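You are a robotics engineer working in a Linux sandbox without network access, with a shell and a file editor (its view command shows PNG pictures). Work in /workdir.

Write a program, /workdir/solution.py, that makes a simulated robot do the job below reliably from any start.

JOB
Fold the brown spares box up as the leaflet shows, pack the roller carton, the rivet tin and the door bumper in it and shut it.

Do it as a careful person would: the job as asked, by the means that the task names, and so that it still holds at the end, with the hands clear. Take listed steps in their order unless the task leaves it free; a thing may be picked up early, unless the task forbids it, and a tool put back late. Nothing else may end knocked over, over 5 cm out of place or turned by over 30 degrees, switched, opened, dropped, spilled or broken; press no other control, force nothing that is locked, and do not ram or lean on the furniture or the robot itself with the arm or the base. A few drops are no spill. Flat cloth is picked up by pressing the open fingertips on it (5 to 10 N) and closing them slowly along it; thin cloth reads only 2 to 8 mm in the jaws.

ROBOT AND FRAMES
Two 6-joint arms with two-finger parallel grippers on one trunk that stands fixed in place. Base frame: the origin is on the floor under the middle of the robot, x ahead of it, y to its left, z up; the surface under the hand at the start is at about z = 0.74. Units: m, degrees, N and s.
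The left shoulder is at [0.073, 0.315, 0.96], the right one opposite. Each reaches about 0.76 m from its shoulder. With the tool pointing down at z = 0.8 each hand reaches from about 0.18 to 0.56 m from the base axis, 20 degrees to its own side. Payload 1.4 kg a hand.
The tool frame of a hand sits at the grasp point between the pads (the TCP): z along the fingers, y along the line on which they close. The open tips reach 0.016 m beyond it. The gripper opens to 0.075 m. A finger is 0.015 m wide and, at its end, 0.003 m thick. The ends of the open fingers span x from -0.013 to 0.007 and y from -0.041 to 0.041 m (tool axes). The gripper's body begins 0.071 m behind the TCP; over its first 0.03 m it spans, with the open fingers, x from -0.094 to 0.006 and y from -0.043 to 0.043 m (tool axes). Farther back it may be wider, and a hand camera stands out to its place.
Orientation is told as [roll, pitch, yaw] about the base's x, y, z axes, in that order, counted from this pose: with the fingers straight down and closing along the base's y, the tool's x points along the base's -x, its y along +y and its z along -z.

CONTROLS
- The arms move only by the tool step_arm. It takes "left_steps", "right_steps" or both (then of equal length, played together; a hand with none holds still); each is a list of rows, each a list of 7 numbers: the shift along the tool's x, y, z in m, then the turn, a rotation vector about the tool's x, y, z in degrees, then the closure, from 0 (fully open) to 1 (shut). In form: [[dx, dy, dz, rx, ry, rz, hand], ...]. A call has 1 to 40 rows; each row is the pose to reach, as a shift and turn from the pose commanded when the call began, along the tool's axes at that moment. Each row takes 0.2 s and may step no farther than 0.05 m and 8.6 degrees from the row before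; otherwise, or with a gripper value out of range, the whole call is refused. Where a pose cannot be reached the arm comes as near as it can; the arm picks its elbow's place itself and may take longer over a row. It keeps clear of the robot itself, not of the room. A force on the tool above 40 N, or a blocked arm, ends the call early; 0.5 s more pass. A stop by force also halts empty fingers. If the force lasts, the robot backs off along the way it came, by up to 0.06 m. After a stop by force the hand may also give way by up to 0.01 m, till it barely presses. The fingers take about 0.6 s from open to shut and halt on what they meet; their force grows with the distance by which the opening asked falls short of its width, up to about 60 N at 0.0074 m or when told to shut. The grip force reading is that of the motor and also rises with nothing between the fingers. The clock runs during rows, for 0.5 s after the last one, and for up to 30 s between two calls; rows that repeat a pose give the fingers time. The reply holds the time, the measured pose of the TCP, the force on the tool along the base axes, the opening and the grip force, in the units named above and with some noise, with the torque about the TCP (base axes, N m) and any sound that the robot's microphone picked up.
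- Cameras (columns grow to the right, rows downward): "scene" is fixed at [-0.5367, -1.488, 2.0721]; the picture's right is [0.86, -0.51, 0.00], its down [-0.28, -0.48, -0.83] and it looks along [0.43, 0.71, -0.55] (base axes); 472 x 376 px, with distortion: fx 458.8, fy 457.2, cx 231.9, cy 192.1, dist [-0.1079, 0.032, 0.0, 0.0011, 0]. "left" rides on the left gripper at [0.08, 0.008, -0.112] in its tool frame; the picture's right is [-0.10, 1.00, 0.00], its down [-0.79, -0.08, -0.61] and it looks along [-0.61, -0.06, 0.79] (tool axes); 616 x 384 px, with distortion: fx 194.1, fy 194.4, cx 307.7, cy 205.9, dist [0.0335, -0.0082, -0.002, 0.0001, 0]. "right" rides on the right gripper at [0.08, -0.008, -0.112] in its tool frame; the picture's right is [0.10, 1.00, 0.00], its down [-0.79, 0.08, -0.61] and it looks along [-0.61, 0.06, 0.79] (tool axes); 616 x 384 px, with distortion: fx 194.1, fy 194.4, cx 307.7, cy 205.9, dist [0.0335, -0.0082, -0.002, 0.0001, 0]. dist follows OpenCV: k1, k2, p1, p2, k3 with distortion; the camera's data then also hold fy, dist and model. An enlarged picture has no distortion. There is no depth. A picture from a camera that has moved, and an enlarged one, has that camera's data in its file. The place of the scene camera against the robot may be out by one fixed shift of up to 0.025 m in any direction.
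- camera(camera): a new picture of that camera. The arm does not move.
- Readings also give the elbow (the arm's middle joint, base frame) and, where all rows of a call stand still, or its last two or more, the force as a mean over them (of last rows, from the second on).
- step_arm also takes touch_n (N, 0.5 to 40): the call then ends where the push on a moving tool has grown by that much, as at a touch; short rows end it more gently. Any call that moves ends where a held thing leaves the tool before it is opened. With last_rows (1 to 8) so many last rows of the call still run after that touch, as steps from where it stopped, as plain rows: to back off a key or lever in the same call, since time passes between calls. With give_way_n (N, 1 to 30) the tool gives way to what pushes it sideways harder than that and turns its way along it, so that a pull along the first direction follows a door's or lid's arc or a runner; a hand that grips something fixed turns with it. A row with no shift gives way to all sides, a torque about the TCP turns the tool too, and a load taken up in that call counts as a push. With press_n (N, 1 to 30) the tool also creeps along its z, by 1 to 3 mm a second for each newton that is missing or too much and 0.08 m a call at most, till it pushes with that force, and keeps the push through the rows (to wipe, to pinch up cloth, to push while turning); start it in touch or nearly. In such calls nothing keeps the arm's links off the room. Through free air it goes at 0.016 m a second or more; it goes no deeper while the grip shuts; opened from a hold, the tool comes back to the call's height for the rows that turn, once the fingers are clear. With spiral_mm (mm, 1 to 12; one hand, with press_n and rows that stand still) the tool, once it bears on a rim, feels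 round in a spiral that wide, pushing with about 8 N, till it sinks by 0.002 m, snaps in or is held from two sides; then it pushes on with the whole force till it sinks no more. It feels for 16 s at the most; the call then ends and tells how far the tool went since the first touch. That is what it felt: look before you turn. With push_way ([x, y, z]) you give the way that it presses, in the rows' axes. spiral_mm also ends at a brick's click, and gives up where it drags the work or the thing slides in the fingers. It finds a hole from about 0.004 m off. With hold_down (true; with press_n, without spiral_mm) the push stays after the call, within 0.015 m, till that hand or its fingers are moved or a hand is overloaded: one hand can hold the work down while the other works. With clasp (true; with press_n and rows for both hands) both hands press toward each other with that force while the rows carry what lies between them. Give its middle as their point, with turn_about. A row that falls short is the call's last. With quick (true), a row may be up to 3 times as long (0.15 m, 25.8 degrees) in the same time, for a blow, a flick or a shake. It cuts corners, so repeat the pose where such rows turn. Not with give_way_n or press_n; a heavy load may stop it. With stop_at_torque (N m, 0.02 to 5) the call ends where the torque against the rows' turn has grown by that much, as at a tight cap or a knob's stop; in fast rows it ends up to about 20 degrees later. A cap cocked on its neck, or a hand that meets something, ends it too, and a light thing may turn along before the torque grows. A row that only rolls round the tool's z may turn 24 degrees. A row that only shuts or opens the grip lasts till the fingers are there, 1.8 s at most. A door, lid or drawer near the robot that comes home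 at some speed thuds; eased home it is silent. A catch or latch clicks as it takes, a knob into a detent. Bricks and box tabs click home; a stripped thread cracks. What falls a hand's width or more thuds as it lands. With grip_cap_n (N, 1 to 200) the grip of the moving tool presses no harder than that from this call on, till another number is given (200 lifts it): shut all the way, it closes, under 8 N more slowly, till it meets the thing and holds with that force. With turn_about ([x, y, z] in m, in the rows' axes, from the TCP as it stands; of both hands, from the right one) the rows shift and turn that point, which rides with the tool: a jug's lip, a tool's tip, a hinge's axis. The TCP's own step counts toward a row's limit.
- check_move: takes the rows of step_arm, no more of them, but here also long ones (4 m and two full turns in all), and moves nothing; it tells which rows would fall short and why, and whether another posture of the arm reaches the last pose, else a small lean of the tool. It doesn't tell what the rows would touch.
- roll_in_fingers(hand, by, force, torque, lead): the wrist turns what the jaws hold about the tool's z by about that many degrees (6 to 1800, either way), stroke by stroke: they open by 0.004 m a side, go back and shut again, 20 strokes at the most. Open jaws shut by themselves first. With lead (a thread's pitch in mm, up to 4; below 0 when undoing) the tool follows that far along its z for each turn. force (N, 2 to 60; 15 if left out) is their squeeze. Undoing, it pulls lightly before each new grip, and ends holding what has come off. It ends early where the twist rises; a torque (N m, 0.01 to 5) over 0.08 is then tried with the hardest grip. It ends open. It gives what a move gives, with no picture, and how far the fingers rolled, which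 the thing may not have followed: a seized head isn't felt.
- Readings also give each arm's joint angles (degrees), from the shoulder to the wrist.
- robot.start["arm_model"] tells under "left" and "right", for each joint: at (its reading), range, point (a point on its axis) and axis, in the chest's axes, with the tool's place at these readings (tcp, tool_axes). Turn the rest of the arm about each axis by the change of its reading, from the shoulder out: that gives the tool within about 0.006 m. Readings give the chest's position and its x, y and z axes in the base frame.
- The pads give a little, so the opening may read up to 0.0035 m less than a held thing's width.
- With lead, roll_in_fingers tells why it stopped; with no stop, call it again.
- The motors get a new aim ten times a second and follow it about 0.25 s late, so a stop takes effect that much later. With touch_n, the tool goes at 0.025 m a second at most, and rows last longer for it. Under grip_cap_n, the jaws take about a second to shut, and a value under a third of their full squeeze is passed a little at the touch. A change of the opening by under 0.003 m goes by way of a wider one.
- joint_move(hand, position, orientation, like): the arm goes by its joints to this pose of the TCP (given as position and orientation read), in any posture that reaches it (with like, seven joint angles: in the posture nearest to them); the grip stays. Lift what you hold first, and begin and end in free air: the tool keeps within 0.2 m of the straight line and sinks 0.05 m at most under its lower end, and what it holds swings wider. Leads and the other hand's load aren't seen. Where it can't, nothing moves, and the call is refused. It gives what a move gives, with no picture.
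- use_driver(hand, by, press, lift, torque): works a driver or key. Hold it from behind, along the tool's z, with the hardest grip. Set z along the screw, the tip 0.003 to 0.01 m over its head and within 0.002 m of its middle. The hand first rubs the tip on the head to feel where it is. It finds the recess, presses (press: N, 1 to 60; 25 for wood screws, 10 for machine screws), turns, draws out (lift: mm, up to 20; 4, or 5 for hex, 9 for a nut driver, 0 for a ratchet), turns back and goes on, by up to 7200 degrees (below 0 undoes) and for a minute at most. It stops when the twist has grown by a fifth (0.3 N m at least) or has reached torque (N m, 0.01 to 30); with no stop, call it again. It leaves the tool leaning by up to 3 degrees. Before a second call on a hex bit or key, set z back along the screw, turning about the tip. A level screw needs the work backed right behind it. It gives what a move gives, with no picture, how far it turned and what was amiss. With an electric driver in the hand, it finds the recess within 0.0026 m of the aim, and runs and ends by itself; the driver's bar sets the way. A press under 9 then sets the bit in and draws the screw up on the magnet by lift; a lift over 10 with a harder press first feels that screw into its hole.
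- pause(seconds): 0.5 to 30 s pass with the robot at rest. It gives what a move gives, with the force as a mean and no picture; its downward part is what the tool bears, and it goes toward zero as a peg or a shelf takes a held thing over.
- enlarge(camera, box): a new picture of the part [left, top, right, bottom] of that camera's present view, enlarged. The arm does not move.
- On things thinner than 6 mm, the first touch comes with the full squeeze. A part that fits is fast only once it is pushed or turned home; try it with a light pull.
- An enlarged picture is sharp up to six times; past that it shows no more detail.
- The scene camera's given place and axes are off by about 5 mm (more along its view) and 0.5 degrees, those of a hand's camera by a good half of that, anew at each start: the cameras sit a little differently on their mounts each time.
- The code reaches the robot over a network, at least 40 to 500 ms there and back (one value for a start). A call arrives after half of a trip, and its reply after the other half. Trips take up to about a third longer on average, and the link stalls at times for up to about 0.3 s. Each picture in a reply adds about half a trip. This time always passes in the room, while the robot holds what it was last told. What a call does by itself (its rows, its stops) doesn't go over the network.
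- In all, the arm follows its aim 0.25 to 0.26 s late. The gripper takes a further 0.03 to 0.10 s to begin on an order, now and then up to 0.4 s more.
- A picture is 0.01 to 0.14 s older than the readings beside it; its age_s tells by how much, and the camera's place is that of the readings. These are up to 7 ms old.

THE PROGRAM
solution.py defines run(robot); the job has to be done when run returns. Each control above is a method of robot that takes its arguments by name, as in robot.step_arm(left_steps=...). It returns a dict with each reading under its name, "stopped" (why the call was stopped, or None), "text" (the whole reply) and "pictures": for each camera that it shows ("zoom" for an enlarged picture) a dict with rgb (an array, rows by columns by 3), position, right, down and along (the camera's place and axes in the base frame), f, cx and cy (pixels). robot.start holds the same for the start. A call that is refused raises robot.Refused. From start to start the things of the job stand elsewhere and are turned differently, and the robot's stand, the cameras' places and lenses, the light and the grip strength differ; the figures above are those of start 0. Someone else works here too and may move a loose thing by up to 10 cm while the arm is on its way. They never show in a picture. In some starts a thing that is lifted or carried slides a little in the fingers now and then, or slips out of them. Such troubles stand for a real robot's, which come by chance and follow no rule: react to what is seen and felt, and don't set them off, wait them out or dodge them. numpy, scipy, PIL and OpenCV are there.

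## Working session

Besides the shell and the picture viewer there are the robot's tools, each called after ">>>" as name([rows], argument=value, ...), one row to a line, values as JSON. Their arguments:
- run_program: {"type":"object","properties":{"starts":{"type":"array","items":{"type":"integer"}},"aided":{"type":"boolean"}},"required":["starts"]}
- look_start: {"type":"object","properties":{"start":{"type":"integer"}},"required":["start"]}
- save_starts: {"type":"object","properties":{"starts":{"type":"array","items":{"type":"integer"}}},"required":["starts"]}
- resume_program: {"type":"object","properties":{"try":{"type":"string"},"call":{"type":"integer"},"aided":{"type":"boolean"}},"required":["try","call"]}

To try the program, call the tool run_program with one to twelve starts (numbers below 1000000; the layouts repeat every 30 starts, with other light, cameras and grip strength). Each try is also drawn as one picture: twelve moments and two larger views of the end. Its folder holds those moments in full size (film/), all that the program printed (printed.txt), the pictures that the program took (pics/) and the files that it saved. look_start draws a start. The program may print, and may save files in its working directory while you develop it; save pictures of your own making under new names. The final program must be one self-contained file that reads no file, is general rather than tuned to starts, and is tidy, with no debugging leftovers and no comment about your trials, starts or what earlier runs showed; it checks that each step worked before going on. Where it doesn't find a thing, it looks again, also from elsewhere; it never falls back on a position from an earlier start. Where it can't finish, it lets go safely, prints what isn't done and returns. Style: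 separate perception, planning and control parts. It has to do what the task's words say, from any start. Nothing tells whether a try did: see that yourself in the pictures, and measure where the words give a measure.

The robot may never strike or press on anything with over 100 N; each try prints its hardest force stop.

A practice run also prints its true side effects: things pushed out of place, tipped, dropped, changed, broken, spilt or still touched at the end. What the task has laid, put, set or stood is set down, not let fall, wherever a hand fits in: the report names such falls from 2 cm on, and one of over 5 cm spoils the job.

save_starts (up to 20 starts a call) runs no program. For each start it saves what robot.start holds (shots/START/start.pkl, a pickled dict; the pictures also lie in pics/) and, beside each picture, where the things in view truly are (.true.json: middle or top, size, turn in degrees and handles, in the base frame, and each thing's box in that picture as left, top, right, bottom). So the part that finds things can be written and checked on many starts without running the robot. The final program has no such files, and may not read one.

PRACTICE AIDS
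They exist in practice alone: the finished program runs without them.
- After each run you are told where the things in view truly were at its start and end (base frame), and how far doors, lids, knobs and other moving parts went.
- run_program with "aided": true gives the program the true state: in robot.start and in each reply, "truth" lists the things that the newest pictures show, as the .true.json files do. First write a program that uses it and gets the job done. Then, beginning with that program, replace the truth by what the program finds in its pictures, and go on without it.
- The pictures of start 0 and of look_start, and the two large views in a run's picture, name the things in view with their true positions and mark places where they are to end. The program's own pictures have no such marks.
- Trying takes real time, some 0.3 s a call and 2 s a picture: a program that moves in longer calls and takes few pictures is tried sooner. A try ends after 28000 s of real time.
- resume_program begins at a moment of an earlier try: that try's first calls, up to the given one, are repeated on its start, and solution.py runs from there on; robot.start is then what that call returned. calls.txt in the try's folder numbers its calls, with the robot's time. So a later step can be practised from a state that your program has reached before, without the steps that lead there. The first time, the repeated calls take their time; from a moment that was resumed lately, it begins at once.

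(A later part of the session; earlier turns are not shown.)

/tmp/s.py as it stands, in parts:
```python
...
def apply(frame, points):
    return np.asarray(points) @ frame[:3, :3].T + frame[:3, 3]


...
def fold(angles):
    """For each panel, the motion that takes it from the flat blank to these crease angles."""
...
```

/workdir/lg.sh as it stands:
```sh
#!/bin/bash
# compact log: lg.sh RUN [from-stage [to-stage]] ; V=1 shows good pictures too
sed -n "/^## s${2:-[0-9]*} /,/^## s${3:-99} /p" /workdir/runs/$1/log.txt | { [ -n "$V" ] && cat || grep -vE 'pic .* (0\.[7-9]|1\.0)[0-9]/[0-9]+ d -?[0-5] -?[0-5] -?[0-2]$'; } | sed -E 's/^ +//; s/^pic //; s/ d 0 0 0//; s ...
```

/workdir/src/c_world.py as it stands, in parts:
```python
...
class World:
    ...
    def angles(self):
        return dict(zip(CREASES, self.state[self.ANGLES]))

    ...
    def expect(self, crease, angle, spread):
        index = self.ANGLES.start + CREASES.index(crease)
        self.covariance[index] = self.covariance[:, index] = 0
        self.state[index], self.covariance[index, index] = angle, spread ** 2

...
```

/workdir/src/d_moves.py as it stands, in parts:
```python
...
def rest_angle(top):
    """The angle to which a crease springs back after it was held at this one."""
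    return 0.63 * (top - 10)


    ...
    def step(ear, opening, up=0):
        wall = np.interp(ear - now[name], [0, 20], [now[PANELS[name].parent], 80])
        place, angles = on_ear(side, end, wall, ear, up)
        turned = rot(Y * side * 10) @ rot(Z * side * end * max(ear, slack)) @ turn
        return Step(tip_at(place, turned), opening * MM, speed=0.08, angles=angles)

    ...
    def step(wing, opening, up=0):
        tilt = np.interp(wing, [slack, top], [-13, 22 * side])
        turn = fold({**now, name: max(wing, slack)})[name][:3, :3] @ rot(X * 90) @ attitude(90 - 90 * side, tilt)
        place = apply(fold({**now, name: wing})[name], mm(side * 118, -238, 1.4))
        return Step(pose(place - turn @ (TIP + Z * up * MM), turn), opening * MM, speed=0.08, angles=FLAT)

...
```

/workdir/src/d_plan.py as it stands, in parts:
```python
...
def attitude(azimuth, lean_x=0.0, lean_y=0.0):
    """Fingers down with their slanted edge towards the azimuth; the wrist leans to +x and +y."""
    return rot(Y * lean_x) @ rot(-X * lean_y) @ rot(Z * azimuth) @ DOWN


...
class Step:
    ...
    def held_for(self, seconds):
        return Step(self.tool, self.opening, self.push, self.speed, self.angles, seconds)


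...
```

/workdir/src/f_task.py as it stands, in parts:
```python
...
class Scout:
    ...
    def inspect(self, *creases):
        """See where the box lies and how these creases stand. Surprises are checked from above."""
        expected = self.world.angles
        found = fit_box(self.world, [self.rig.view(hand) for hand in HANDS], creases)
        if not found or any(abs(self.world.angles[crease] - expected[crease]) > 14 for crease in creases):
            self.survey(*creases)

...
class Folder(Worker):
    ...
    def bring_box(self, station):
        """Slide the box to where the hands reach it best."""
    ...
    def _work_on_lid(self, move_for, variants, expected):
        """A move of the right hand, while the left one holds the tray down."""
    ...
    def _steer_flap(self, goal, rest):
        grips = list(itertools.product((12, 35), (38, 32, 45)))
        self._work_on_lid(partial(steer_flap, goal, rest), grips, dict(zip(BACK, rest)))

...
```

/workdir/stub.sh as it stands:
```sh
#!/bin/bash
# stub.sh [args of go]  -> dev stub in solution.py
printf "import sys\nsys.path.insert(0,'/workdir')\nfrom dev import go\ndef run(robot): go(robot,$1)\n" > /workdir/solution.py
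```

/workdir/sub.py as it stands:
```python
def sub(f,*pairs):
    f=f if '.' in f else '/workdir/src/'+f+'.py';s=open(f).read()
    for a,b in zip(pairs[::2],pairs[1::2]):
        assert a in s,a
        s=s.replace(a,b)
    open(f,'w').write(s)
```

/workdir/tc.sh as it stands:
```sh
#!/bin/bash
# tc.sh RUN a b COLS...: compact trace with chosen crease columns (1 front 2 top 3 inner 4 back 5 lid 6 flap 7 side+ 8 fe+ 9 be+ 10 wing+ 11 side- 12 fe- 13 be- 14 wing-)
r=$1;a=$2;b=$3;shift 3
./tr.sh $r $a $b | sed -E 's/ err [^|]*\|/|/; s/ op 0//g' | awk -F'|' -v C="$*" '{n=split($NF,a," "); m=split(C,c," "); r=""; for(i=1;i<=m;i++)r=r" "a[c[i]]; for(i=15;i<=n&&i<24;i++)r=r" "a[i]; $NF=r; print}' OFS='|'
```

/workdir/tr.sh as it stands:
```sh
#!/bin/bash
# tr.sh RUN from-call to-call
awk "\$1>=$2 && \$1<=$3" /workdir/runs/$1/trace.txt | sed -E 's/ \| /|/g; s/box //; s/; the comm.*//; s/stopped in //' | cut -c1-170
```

>>> resume_program(try="075_start26", call=220, aided=true)

```text
start 26: the program ran to its end; ended at 1076 s after 175 calls; force stops 0; side effects: none; picture: runs/077_start26/film.png
truly, at the start (base frame, m): brown spares box middle [0.314, -0.112, 0.741], turned 178.0 degrees; roller carton middle [0.38, 0.159, 0.751], turned 49.0 degrees; brown spares box inside top [0.314, -0.113, 0.743], turned 178.0 degrees; rivet tin middle [0.564, 0.236, 0.75], turned 179.0 degrees; door bumper middle [0.345, -0.556, 0.75], turned -97.0 degrees; brown spares box back wall middle [0.31, -0.215, 0.741], turned to -0.0 degrees (shut 90.0, open 0.0); brown spares box left back ear middle [0.428, -0.219, 0.741], turned to 0.0 degrees (shut 90.0, open 0.0); brown spares box lid middle [0.306, -0.313, 0.741], turned to 0.0 degrees (shut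 90.0, open 0.0); brown spares box left side middle [0.432, -0.116, 0.741], turned to -0.0 degrees (shut 90.0, open 0.0); brown spares box left lid wing middle [0.413, -0.32, 0.741], turned to 0.0 degrees (shut 90.0, open 0.0); brown spares box right back ear middle [0.192, -0.21, 0.741], turned to 0.0 degrees (shut 90.0, open 0.0); brown spares box right side middle [0.196, -0.107, 0.741], turned to -0.0 degrees (shut 90.0, open 0.0); brown spares box right lid wing middle [0.199, -0.312, 0.741], turned to 0.0 degrees (shut 90.0, open 0.0); leaflet middle [0.602, -0.123, 0.885], turned -91.0 degrees; brown spares box front wall middle [0.318, -0.009, 0.741], turned to -0.0 degrees (shut 90.0, open 0.0); grey care caddy middle [0.355, 0.541, 0.756], turned -90.0 degrees
truly, at the end (base frame, m): brown spares box middle [0.349, 0.065, 0.741], turned -179.0 degrees; roller carton middle [0.458, 0.249, 0.751], turned 88.0 degrees; brown spares box inside top [0.349, 0.063, 0.743], turned -179.0 degrees; rivet tin middle [0.564, 0.236, 0.75], turned 179.0 degrees; door bumper middle [0.354, 0.282, 0.75], turned 1.0 degrees; brown spares box lid flap middle [0.352, -0.201, 0.849], turned to 4.8 degrees (shut 90.0, open 0.0); brown spares box wall top middle [0.348, 0.139, 0.795], turned to 81.3 degrees (shut 90.0, open 0.0); brown spares box right lid wing middle [0.263, -0.114, 0.822], turned to 87.4 degrees (shut 90.0, open 0.0); brown spares box lid middle [0.351, -0.12, 0.803], turned to -1.9 degrees (shut 90.0, open 0.0); brown spares box front wall middle [0.348, 0.142, 0.768], turned to 89.5 degrees (shut 90.0, open 0.0); brown spares box inner wall middle [0.348, 0.135, 0.769], turned to 97.8 degrees (shut 90.0, open 0.0); brown spares box left lid wing middle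 [0.439, -0.112, 0.822], turned to 87.7 degrees (shut 90.0, open 0.0); brown spares box right front ear middle [0.285, 0.138, 0.769], turned to 89.6 degrees (shut 90.0, open 0.0); brown spares box right side middle [0.257, 0.064, 0.768], turned to 88.8 degrees (shut 90.0, open 0.0); brown spares box left side middle [0.441, 0.066, 0.768], turned to 88.8 degrees (shut 90.0, open 0.0); leaflet middle [0.602, -0.123, 0.885], turned -91.0 degrees
truly, parts that move: brown spares box back wall turns from 90 (shut) to 0 (open) degrees: -0 at the start, -0.8 to 86.1 on the way, 30.5 at the end; brown spares box left back ear turns from 90 (shut) to 0 (open) degrees: 0 at the start, -4.5 to 150.5 on the way, 87.8 at the end; brown spares box lid turns from 90 (shut) to 0 (open) degrees: 0 at the start, -2.8 to 12.4 on the way, -1.9 at the end; brown spares box left side turns from 90 (shut) to 0 (open) degrees: -0 at the start, -0 to 136.8 on the way, 88.8 at the end; brown spares box left lid wing turns from 90 (shut) to 0 (open) degrees: 0 at the start, 0 to 148.7 on the way, 87.7 at the end; brown spares box right back ear turns from 90 (shut) to 0 (open) degrees: 0 at the start, -4.6 to 151 on the way, 88.2 at the end; brown spares box right side turns from 90 (shut) to 0 (open) degrees: -0 at the start, -0 to 136.9 on the way, 88.8 at the end; brown spares box right lid wing turns from 90 (shut) to 0 (open) degrees: 0 at the start, 0 to 147.9 on the way, 87.4 at the end
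sliding the box: the hands have no room to work
sliding the box: the hands have no room to work
sliding the box: the hands have no room to work
sliding the box: the hands have no room to work
STOPPED at 13 fold the lid's flap folding the flap
```

```bash
cd /workdir; ./lg.sh 077_start26 | cut -c1-400; ./tc.sh 077_start26 240 400 4 5 6 10 14 | grep -v "op 75\|op 45" | cut -c1-100
```

```text
## s10 call 220;# raising back wall 220 t581;# lifting edge of flap 220 t581;# sliding box 220 t581;box 347 58 2 err 0 0 0.1 top=86/81 ;# sliding box 232 t600;box 348 70 1 err 0 0 0.4 top=87/81 ;box 347 69 1 err 0 0 0.1 top=87/81 flap=14/13 ;273 r 0.69/124 d 0 1 0;box 347 67 1 err -1 0 0.1 top=87/81 back=38/39 lid=1/0 flap=14/14 
s11 call 273;# folding wing+ 273 t686;# sliding box 273 t686;!! sliding box: hands have no room to work;box 347 67 1 err 0 0 0.1 top=87/81 ;carton 458 245 err 0 -4 0;tin 562 232 ov 0.81 sh 0.81 err -2 -4 0;bumper 353 278 ov 0.89 sh 0.92 err -1 -4 -1;305 l 0.38/112;306 r 0.48/98 d 12 14 2;fit False box 348 65 -0 err -1 2 1.4 top=87/81 flap=14/1 wing+=89/88 ;317 r 0.34/211 d -1 1 1;box 348 65 -0 err
s12 call 317;# folding wing- 317 t814;# sliding box 317 t814;!! sliding box: hands have no room to work;327 r 0.50/213 d 3 4 -1;326 l 0.83/229 d -1 -6 0;322 r 0.64/155 d -4 -5 1;box 348 65 -0 err -1 -6 0.2 top=87/81 flap=14/1 ;carton 456 240 err -2 -9 0;tin 558 226 ov 0.81 sh 0.82 err -6 -10 0;bumper 353 274 ov 0.88 sh 0.92 err -1 -8 -3;# sliding box 327 t848;!! sliding box: hands have no room to 
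s13 call 367;# folding flap 367 t969;371 l 0.35/136;372 r 0.59/87 d 1 4 1;384 r 0.64/123 d 0 -2 0;box 349 65 1 err -2 0 0.1 top=87/81 back=33/30 lid=-7/-2 flap=16/5 ;387 l 0.69/140 d 1 -1 0;box 349 65 1 err 0 1 0.4 top=87/81 back=30/30 lid=-2/-2 flap=6/5 ;carton 459 247 err 1 -2 0;tin 563 235 ov 0.81 sh 0.81 err -1 -1 0;bumper 353 279 ov 0.89 sh 0.93 err -1 -3 1;!! STOPPED at 13 fold lid's flap fo
240 l 1 4 74 ln 15|r 0 -195 71 ln -9|348 70 1| 0 0 0 0 0
244 r 0 -294 32 op 68 ln -3|348 71 1| 0 0 0 0 0
246 r 1 -295 2 op 68 ln -2|348 71 1| 0 0 0 0 0
247 r 0 -288 2 op 56 ln -2|348 66 1| 0 0 0 0 0
248 r -1 -289 16 op 46 ln 28|348 67 1| 0 0 34 0 0
249 r 0 -293 56 op 68 ln 6|347 69 1| 0 0 13 0 0
252 l -12 228 222 ln 0|347 69 1| 0 0 13 0 0
253 l 28 2 74 ln 23|347 69 1| 0 0 13 0 0
254 r 0 -293 55 op 27 ln 6|347 69 1| 0 0 13 0 0
255 r 35 -339 92 op 27 ln -47|347 69 1| 0 0 13 0 0
256 r 34 -338 42 op 27 ln -47|347 69 1| 0 0 13 0 0
259 l 29 1 4 ln 23|347 68 1| 0 0 13 0 0
260 l 30 1 4 ln 23|347 68 1| 0 0 13 0 0
261 r 33 -294 16 op 2 ln -47|347 68 1| 0 1 30 0 0
262 r 32 -275 91 op 2 ln -36|347 68 1| 14 10 22 0 0
263 r 31 -212 172 op 2 ln -16|347 68 1| 40 12 18 0 0
264 r 31 -115 216 op 2 ln 4|348 68 1| 69 12 13 0 0
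265 r 31 -59 221 op 2 ln 13|348 68 1| 85 10 10 0 0
266 r 31 -59 221 op 2 ln 13|348 68 1| 86 10 10 0 0
267 r 31 -59 221 op 2 ln 13|348 68 1| 86 9 10 0 0
268 r 31 -156 206 op 2 ln -9|348 67 1| 64 4 11 0 0
269 r 32 -224 164 op 27 ln -25|348 68 1| 43 1 14 0 0
270 r 33 -252 213 op 27 ln -25|348 68 1| 39 0 14 0 0
271 l 25 2 85 ln 24|347 67 1| 39 0 14 0 0
274 l 18 15 144 op 15 ln 23|347 67 1| 39 0 14 0 0
275 l 17 17 160 op 15 ln 23|347 67 1| 39 0 14 0 0
285 l -9 102 233 ln 5|347 67 1| 39 0 14 0 0
286 l 30 1 73 ln 28|347 67 1| 39 0 14 0 0
292 l 31 1 4 ln 28|348 67 1| 39 0 14 0 0
293 l 32 1 4 ln 28|348 67 1| 39 0 14 0 0
294 r 116 -197 105 op 3 ln -53|349 66 1| 38 0 14 15 0
295 r 106 -186 118 op 3 ln -53|349 66 1| 40 0 14 49 0
296 r 90 -179 126 op 3 ln -46|349 66 1| 41 1 14 85 0
297 r 76 -181 125 op 3 ln -39|349 65 1| 41 1 14 120 0
298 r 68 -196 113 op 3 ln -37|348 66 -0| 40 -2 -6 149 0
299 r 67 -196 113 op 3 ln -37|348 66 -0| 40 -2 -6 149 0
300 r 67 -196 113 op 3 ln -37|348 66 -0| 40 -2 -6 149 0
301 r 72 -195 114 op 3 ln -36|348 66 -0| 39 -2 1 130 0
302 r 94 -190 131 op 30 ln -44|348 66 -0| 39 -3 1 88 0
303 r 94 -214 158 op 30 ln -44|348 66 -0| 39 -3 1 88 0
304 l 26 2 83 ln 28|348 65 -0| 39 -3 1 88 0
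307 l -47 270 246 op 74 ln -10|348 65 -0| 39 -3 1 88 0
313 l -16 105 232 op 74 ln 4|348 65 -0| 39 -3 1 88 0
318 l -43 266 244 op 74 ln -10|348 66 -0| 39 -3 1 88 0
323 l -15 104 232 op 74 ln 5|348 65 -0| 39 -3 1 88 0
328 l -44 267 246 op 74 ln -10|348 66 -0| 39 -3 1 88 0
333 l -15 105 229 op 74 ln 4|348 65 -0| 39 -3 1 88 0
338 l -43 268 244 op 74 ln -10|348 66 -0| 39 -3 1 88 0
343 l -14 104 232 op 74 ln 5|348 65 -0| 39 -3 1 88 0
348 l -13 103 232 ln 5|348 65 -0| 39 -3 1 88 0
349 l 28 -4 75 ln 23|348 65 -0| 39 -3 1 88 0
355 l 29 0 4 ln 23|348 66 -0| 39 -3 1 88 0
356 l 30 0 4 ln 23|348 66 -0| 39 -3 1 88 0
357 r -120 -200 106 op 10 ln -41|348 66 -0| 35 -3 1 88 21
358 r -78 -186 125 op 3 ln -35|348 65 -0| 33 4 1 88 100
359 r -54 -197 112 op 3 ln -39|348 66 -0| 34 4 1 88 148
360 r -54 -197 112 op 3 ln -39|348 66 -0| 34 3 1 88 148
361 r -54 -197 112 op 3 ln -39|348 65 -0| 34 3 1 88 148
362 r -68 -189 121 op 3 ln -34|348 66 -0| 36 0 1 88 117
363 r -89 -209 155 op 30 ln -35|348 65 -0| 36 0 1 88 87
364 r -89 -217 165 op 30 ln -35|348 65 -0| 36 0 1 88 87
365 l 29 -2 82 ln 24|348 65 -0| 36 0 1 88 87
368 l 29 1 75 ln 24|348 65 -0| 36 0 1 88 87
369 r -36 -244 194 op 27 ln -36|348 65 -0| 36 0 1 88 87
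370 r 13 -277 192 op 27 ln -30|348 65 -0| 36 0 1 88 87
373 l 29 0 4 ln 23|348 65 -0| 36 -2 1 88 87
374 l 29 0 5 ln 23|348 65 -0| 36 -2 1 88 87
375 r 6 -250 136 ln -28|349 66 1| 30 -2 5 88 87
376 r 7 -238 138 ln -2|349 65 1| 30 -2 5 88 87
377 r 8 -224 120 ln 40|349 65 1| 30 -2 5 88 87
378 r 8 -224 120 ln 40|349 65 1| 30 -2 5 88 87
379 r 8 -223 120 ln 40|349 65 1| 30 -2 5 88 87
380 r 7 -225 135 ln 26|349 65 1| 30 -2 5 88 87
381 r 7 -218 200 op 27 ln 8|349 65 1| 30 -2 5 88 87
382 l 29 -2 83 ln 24|349 65 1| 30 -2 5 88 87
```

```bash
cd /workdir; python - <<'E'
from sub import sub
sub('d_moves','''        tilt = np.interp(wing, [slack, top], [-13, 22 * side])
        turn = fold({**now, name: max(wing, slack)})[name][:3, :3] @ rot(X * 90) @ attitude(90 - 90 * side, tilt)
        place = apply(fold({**now, name: wing})[name], mm(side * 118, -238, 1.4))
''','''        angles = {**now, "back": now["back"] + np.interp(wing - now[name], [0, 60], [0, 4])}
        tilt = np.interp(wing, [slack, top], [-13, 22 * side])
        turn = fold({**angles, name: max(wing, slack)})[name][:3, :3] @ rot(X * 90) @ attitude(90 - 90 * side, tilt)
        place = apply(fold({**angles, name: wing})[name], mm(side * 118, -238, 1.4))
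''','''    start = np.maximum([now[crease] for crease in BACK], [1, 0, 0])
    start[2] += max(0, flattest - start.sum())
    catch = [step(start, 27, 38, 8), step(start, 27, 38, speed=0.02), step(start, 27, speed=0.04),
             step(start).held_for(0.8)]
''','''    start, wide = np.array([now[crease] for crease in BACK]), 44
    if start[0] + start[1] < 4:
        start, wide = np.maximum(start, [1, 0, 0]), 27
    start[2] += max(0, flattest - start.sum())
    catch = [step(start, wide, 38, 8), step(start, wide, 38, speed=0.02), step(start, wide, speed=0.04),
             step(start).held_for(0.8)]
''','[[step(start, 27, 45, 25)]','[[step(start, wide, 45, 25)]',
'''    back = [(y - 36 * sin(slope), z + 3 - 25 * min(cos(slope), 0), -55, 0, 0, 0),
            *[(y, z, -55, 0, 0, 0)] * 2, *swing, *[LID_AJAR[1]] * 2]
''','''    lean, behind = (np.interp(slope, [30, 60], ends) for ends in ([-68, -55], [85, 36 * sin(slope)]))
    back = [(y - behind, z - 25 * min(cos(slope), 0), lean, 0, 0, 0),
            *[(y, z, lean, 0, 0, 0)] * 2, *swing, *[LID_AJAR[1]] * 2]
''')
sub('f_task','''    def _work_on_lid(self, move_for, variants, expected):
        """A move of the right hand, while the left one holds the tray down."""
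        self.bring_box(LID)
''','''    def _work_on_lid(self, move_for, variants, expected):
        """A move of the right hand, while the left one holds the tray down."""
''','''        for crease, angle in expected.items():
            self.world.expect(crease, angle, 3)
        self.scout.inspect(*expected)
''','''        for crease in (*BACK, *expected):
            self.world.expect(crease, expected.get(crease, self.world.angles[crease]), 3)
        self.scout.inspect(*{"back", *expected})
''','''                self.pinched.discard("flap")
            self._steer_flap((89, 9, 6), (45, 3, 12))
''','''                self.pinched.discard("flap")
            self._steer_flap((91, 13, -5), (43, 2, 3))
''','self.world.angles["back"] > 36','self.world.angles["back"] > 33',
'''            self._steer_flap((back - 5, lid, 111), (back, lid, rest_angle(108)))
''','''            self._steer_flap((min(back, 41 - lid), lid, 111), (back, lid, rest_angle(108)))
''','self.world.angles[crease] > 80, [crease])','self.world.angles[crease] > 80, ["back", crease])')
sub('f_task','self.scout.inspect(*{"back", *expected})','self.scout.inspect(*sorted({"back", *expected}))')
E
(python dry.py 2 -v) > d1.txt 2>&1 & (python dry.py 28 -v) > d2.txt 2>&1; wait; tail -13 d1.txt | head -5; tail -2 d1.txt; tail -13 d2.txt | head -5; tail -2 d2.txt; ./stub.sh "load='075_start26/s10',tries=1,chunk=20"
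```

```text
locking the front wall room 22 cpu 1 t 343
lifting the edge of the flap room 10 cpu 5 t 392
folding the wing+ room 16 cpu 1 t 417
folding the wing- room 16 cpu 1 t 438
folding the flap room 12 cpu 5 t 460
shutting the lid room 19 cpu 3 t 559
2 cpu 49 s 561 calls 215 pics 112 {'sliding the box': 4} {'ng the lid:joint l': 13}
lifting the edge of the flap room 12 cpu 4 t 387
folding the wing+ room 12 cpu 4 t 413
folding the wing- room 16 cpu 1 t 433
folding the flap room 12 cpu 6 t 455
   left roller carton 525 205 -> 322 93 tilt 0.0
shutting the lid room 16 cpu 3 t 574
28 cpu 55 s 576 calls 219 pics 114 {'sliding the box': 4} {}
```

>>> resume_program(try="075_start26", call=220, aided=true)

```text
start 26: the program ran to its end; ended at 1034 s after 134 calls; force stops 0; side effects: none; picture: runs/078_start26/film.png
truly, at the start (base frame, m): brown spares box middle [0.314, -0.112, 0.741], turned 178.0 degrees; roller carton middle [0.38, 0.159, 0.751], turned 49.0 degrees; brown spares box inside top [0.314, -0.113, 0.743], turned 178.0 degrees; rivet tin middle [0.564, 0.236, 0.75], turned 179.0 degrees; door bumper middle [0.345, -0.556, 0.75], turned -97.0 degrees; brown spares box back wall middle [0.31, -0.215, 0.741], turned to -0.0 degrees (shut 90.0, open 0.0); brown spares box left back ear middle [0.428, -0.219, 0.741], turned to 0.0 degrees (shut 90.0, open 0.0); brown spares box lid middle [0.306, -0.313, 0.741], turned to 0.0 degrees (shut 90.0, open 0.0); brown spares box left side middle [0.432, -0.116, 0.741], turned to -0.0 degrees (shut 90.0, open 0.0); brown spares box left lid wing middle [0.413, -0.32, 0.741], turned to 0.0 degrees (shut 90.0, open 0.0); brown spares box right back ear middle [0.192, -0.21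, 0.741], turned to 0.0 degrees (shut 90.0, open 0.0); brown spares box right side middle [0.196, -0.107, 0.741], turned to -0.0 degrees (shut 90.0, open 0.0); brown spares box right lid wing middle [0.199, -0.312, 0.741], turned to 0.0 degrees (shut 90.0, open 0.0); leaflet middle [0.602, -0.123, 0.885], turned -91.0 degrees; brown spares box front wall middle [0.318, -0.009, 0.741], turned to -0.0 degrees (shut 90.0, open 0.0); grey care caddy middle [0.355, 0.541, 0.756], turned -90.0 degrees
truly, at the end (base frame, m): brown spares box wall top middle [0.347, 0.143, 0.795], turned to 81.4 degrees (shut 90.0, open 0.0); brown spares box front wall middle [0.347, 0.147, 0.768], turned to 89.5 degrees (shut 90.0, open 0.0); brown spares box inner wall middle [0.347, 0.14, 0.769], turned to 97.8 degrees (shut 90.0, open 0.0); brown spares box right front ear middle [0.285, 0.143, 0.768], turned to 89.6 degrees (shut 90.0, open 0.0); brown spares box lid flap middle [0.347, 0.135, 0.766], turned to 85.1 degrees (shut 90.0, open 0.0); brown spares box lid middle [0.348, 0.063, 0.791], turned to 94.7 degrees (shut 90.0, open 0.0); brown spares box right side middle [0.256, 0.069, 0.768], turned to 89.7 degrees (shut 90.0, open 0.0); brown spares box right lid wing middle [0.26, 0.065, 0.771], turned to 88.1 degrees (shut 90.0, open 0.0); brown spares box left side middle [0.439, 0.071, 0.768], turned to 89.7 degrees (shut 90.0, open 0.0); leaflet middle [0.602, -0.123, 0.885], turned -91.0 degrees; brown spares box back wall middle [0.348, -0.008, 0.768], turned to 87.9 degrees (shut 90.0, open 0.0); grey care caddy middle [0.355, 0.541, 0.756], turned -90.0 degrees
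truly, parts that move: brown spares box back wall turns from 90 (shut) to 0 (open) degrees: -0 at the start, -0.1 to 90.5 on the way, 87.9 at the end; brown spares box left back ear turns from 90 (shut) to 0 (open) degrees: 0 at the start, 0 to 90.9 on the way, 89.9 at the end; brown spares box lid turns from 90 (shut) to 0 (open) degrees: 0 at the start, -2.6 to 94.7 on the way, 94.7 at the end; brown spares box left side turns from 90 (shut) to 0 (open) degrees: -0 at the start, -0 to 89.7 on the way, 89.7 at the end; brown spares box left lid wing turns from 90 (shut) to 0 (open) degrees: 0 at the start, 0 to 149.8 on the way, 88.1 at the end; brown spares box right back ear turns from 90 (shut) to 0 (open) degrees: 0 at the start, 0 to 90.9 on the way, 89.9 at the end; brown spares box right side turns from 90 (shut) to 0 (open) degrees: -0 at the start, -0 to 89.7 on the way, 89.7 at the end; brown spares box right lid wing turns from 90 (shut) to 0 (open) degrees: 0 at the start, 0 to 146.7 on the way, 88.1 at the end
finished 1007.8 front=90/90 top=89/81 inner=100/98 back=92/88 lid=91/95 flap=86/85 side+=88/90 front ear+=83/90 back ear+=86/90 wing+=87/88 side-=87/90 front ear-=83/90 back ear-=84/90 wing-=84/88
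```

```bash
cd /workdir; ./lg.sh 078_start26 | cut -c1-330; ./tc.sh 078_start26 255 400 4 5 6 10 14 | grep " r \||r " | grep -v "op 7[45]\|op 45" | cut -c1-100
```

```text
## s10 call 220;# raising back wall 220 t581;# lifting edge of flap 220 t581;# sliding box 220 t581;box 348 56 2 err 1 0 0.1 top=87/81 ;# sliding box 230 t598;box 347 71 1 err 1 0 0.2 top=87/81 ;box 346 69 1 err 1 1 0.3 top=87/81 flap=13/13 ;box 346 68 1 err -1 0 0.3 top=87/81 back=41/41 lid=0/0 flap=9/8 
s11 call 262;# folding wing+ 262 t676;box 346 67 0 err 1 1 -0.1 top=87/81 back=40/41 wing+=86/88 
s12 call 275;# folding wing- 275 t736;279 r 0.64/101 d 2 0 1;box 346 66 -0 err 0 0 0.3 top=87/81 back=40/41 wing-=87/86
s13 call 287;# folding flap 287 t775;300 l 0.68/183 d 3 -1 0;box 346 66 0 err 0 0 0.1 top=88/81 back=38/40 lid=2/0 flap=57/58 
s14 call 301;# packing carton 301 t827;305 l 0.00/0 d 0 -1 0;carton 459 252 ov 0.81 sh 0.81 err 1 3 0;carton 315 83 ov 0.74 sh 0.74 err 5 -1 0
s15 call 311;# packing tin 311 t875;tin 565 237 err 1 1 0;tin 388 84 err -1 0 0
s16 call 319;# packing bumper 319 t906;322 l 0.57/118 d -4 0 -1;bumper 353 281 err -1 -1 -1;327 l 0.56/109 d 2 -1 1;bumper 348 34 err -1 1 0
s17 call 327;# shutting lid 327 t936;332 l 0.64/210 d -1 0 0;333 r 0.64/66;lag lid did  2 2 4;lag flap did 1 1 0;351 l 0.62/175 d 1 0 1;347 l 0.55/184 d 1 -1 0;box 348 70 1 err -1 -2 -0.3 top=89/81 back=92/88 lid=91/95 ;
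255 r 36 -273 92 op 2 ln -37|346 68 1| 14 11 20 0 0
256 r 36 -104 218 op 2 ln 0|346 68 1| 74 10 6 0 0
257 r 36 -46 218 op 2 ln 9|346 68 1| 90 9 1 0 0
258 r 36 -158 205 op 2 ln -16|346 68 1| 66 2 3 0 0
259 r 38 -277 187 op 27 ln -35|346 68 1| 41 0 8 0 0
268 r 106 -175 127 op 3 ln -47|346 68 1| 45 0 8 48 0
269 r 76 -169 135 op 3 ln -33|346 68 1| 47 1 8 120 0
270 r 68 -183 126 op 3 ln -32|346 68 0| 47 -2 -8 150 0
271 r 72 -178 130 op 3 ln -30|345 67 0| 46 -1 -2 132 0
272 r 95 -199 174 op 30 ln -38|346 67 0| 41 -1 -2 88 0
281 r -78 -171 133 op 3 ln -31|346 67 -0| 39 3 -2 88 100
282 r -53 -183 121 op 3 ln -35|346 67 -0| 40 2 -2 88 147
283 r -68 -175 130 op 3 ln -31|346 67 -0| 41 -1 -2 88 117
284 r -88 -201 177 op 30 ln -31|346 66 -0| 41 -1 -2 88 86
289 r 8 -282 217 op 44 ln -36|346 66 -0| 41 -1 -2 88 86
290 r 14 -293 172 op 44 ln -34|346 66 -0| 41 -3 -2 88 86
294 r 11 -237 146 op 2 ln -23|346 66 -0| 40 1 15 88 86
295 r 11 -214 143 op 2 ln 26|346 66 0| 37 3 88 88 86
296 r 11 -208 137 op 2 ln 38|346 66 0| 37 2 109 88 86
297 r 12 -222 151 op 2 ln 7|346 66 0| 40 1 58 88 86
298 r 11 -214 201 op 27 ln 7|346 66 0| 40 0 58 88 86
330 r -15 -365 223 ln 1|348 64 0| 39 0 58 88 86
331 r -4 -219 62 ln -64|348 64 0| 39 0 58 88 86
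335 l 0 115 96 ln 48|r 1 -69 57 op 54 ln -45|348 71 -0| 90 52 58 88 87
336 l 0 110 140 ln 45|r 1 -69 57 op 54 ln -45|348 71 -0| 90 52 58 88 87
337 l -1 63 82 ln 45|r -2 -66 50 op 52 ln -42|348 71 -0| 89 68 94 88 87
338 l -1 61 59 ln 45|r -1 -58 52 op 50 ln -31|348 69 0| 88 79 102 88 88
339 l -1 45 64 ln 25|r 0 -58 47 op 48 ln -24|348 70 0| 87 89 90 88 88
340 l -1 47 50 ln 24|r -2 -56 45 op 47 ln -20|348 70 0| 89 94 86 88 88
343 l -1 47 55 ln 25|r 1 -102 106 op 61 ln -25|348 70 1| 88 95 85 88 88
344 l 1 57 127 ln 25|r 1 -102 106 op 61 ln -25|348 70 1| 88 95 85 88 88
```

```bash
cd /workdir && ls && wc -l src/*.py
```

```text
__pycache__
build.py
d1.txt
d2.txt
dev.py
dry.py
exp.py
lg.sh
log.txt
mont.py
old
pics
runs
shots
solution.py
src
start0
stub.sh
sub.py
survey.py
t_att.py
t_end.py
t_fit.py
t_flap.py
t_flap2.py
t_front.py
t_gap.py
t_lay.py
t_near.py
t_pair.py
t_pic.py
t_pinch.py
t_room.py
t_see.py
t_thing.py
t_things.py
t_wing.py
tb.sh
tc.sh
tf.sh
tr.sh
   172 src/a_geometry.py
   137 src/b_arm.py
   164 src/c_things.py
   175 src/c_vision.py
   370 src/c_world.py
   414 src/d_moves.py
   176 src/d_plan.py
   370 src/e_control.py
   512 src/f_task.py
  2490 total
```

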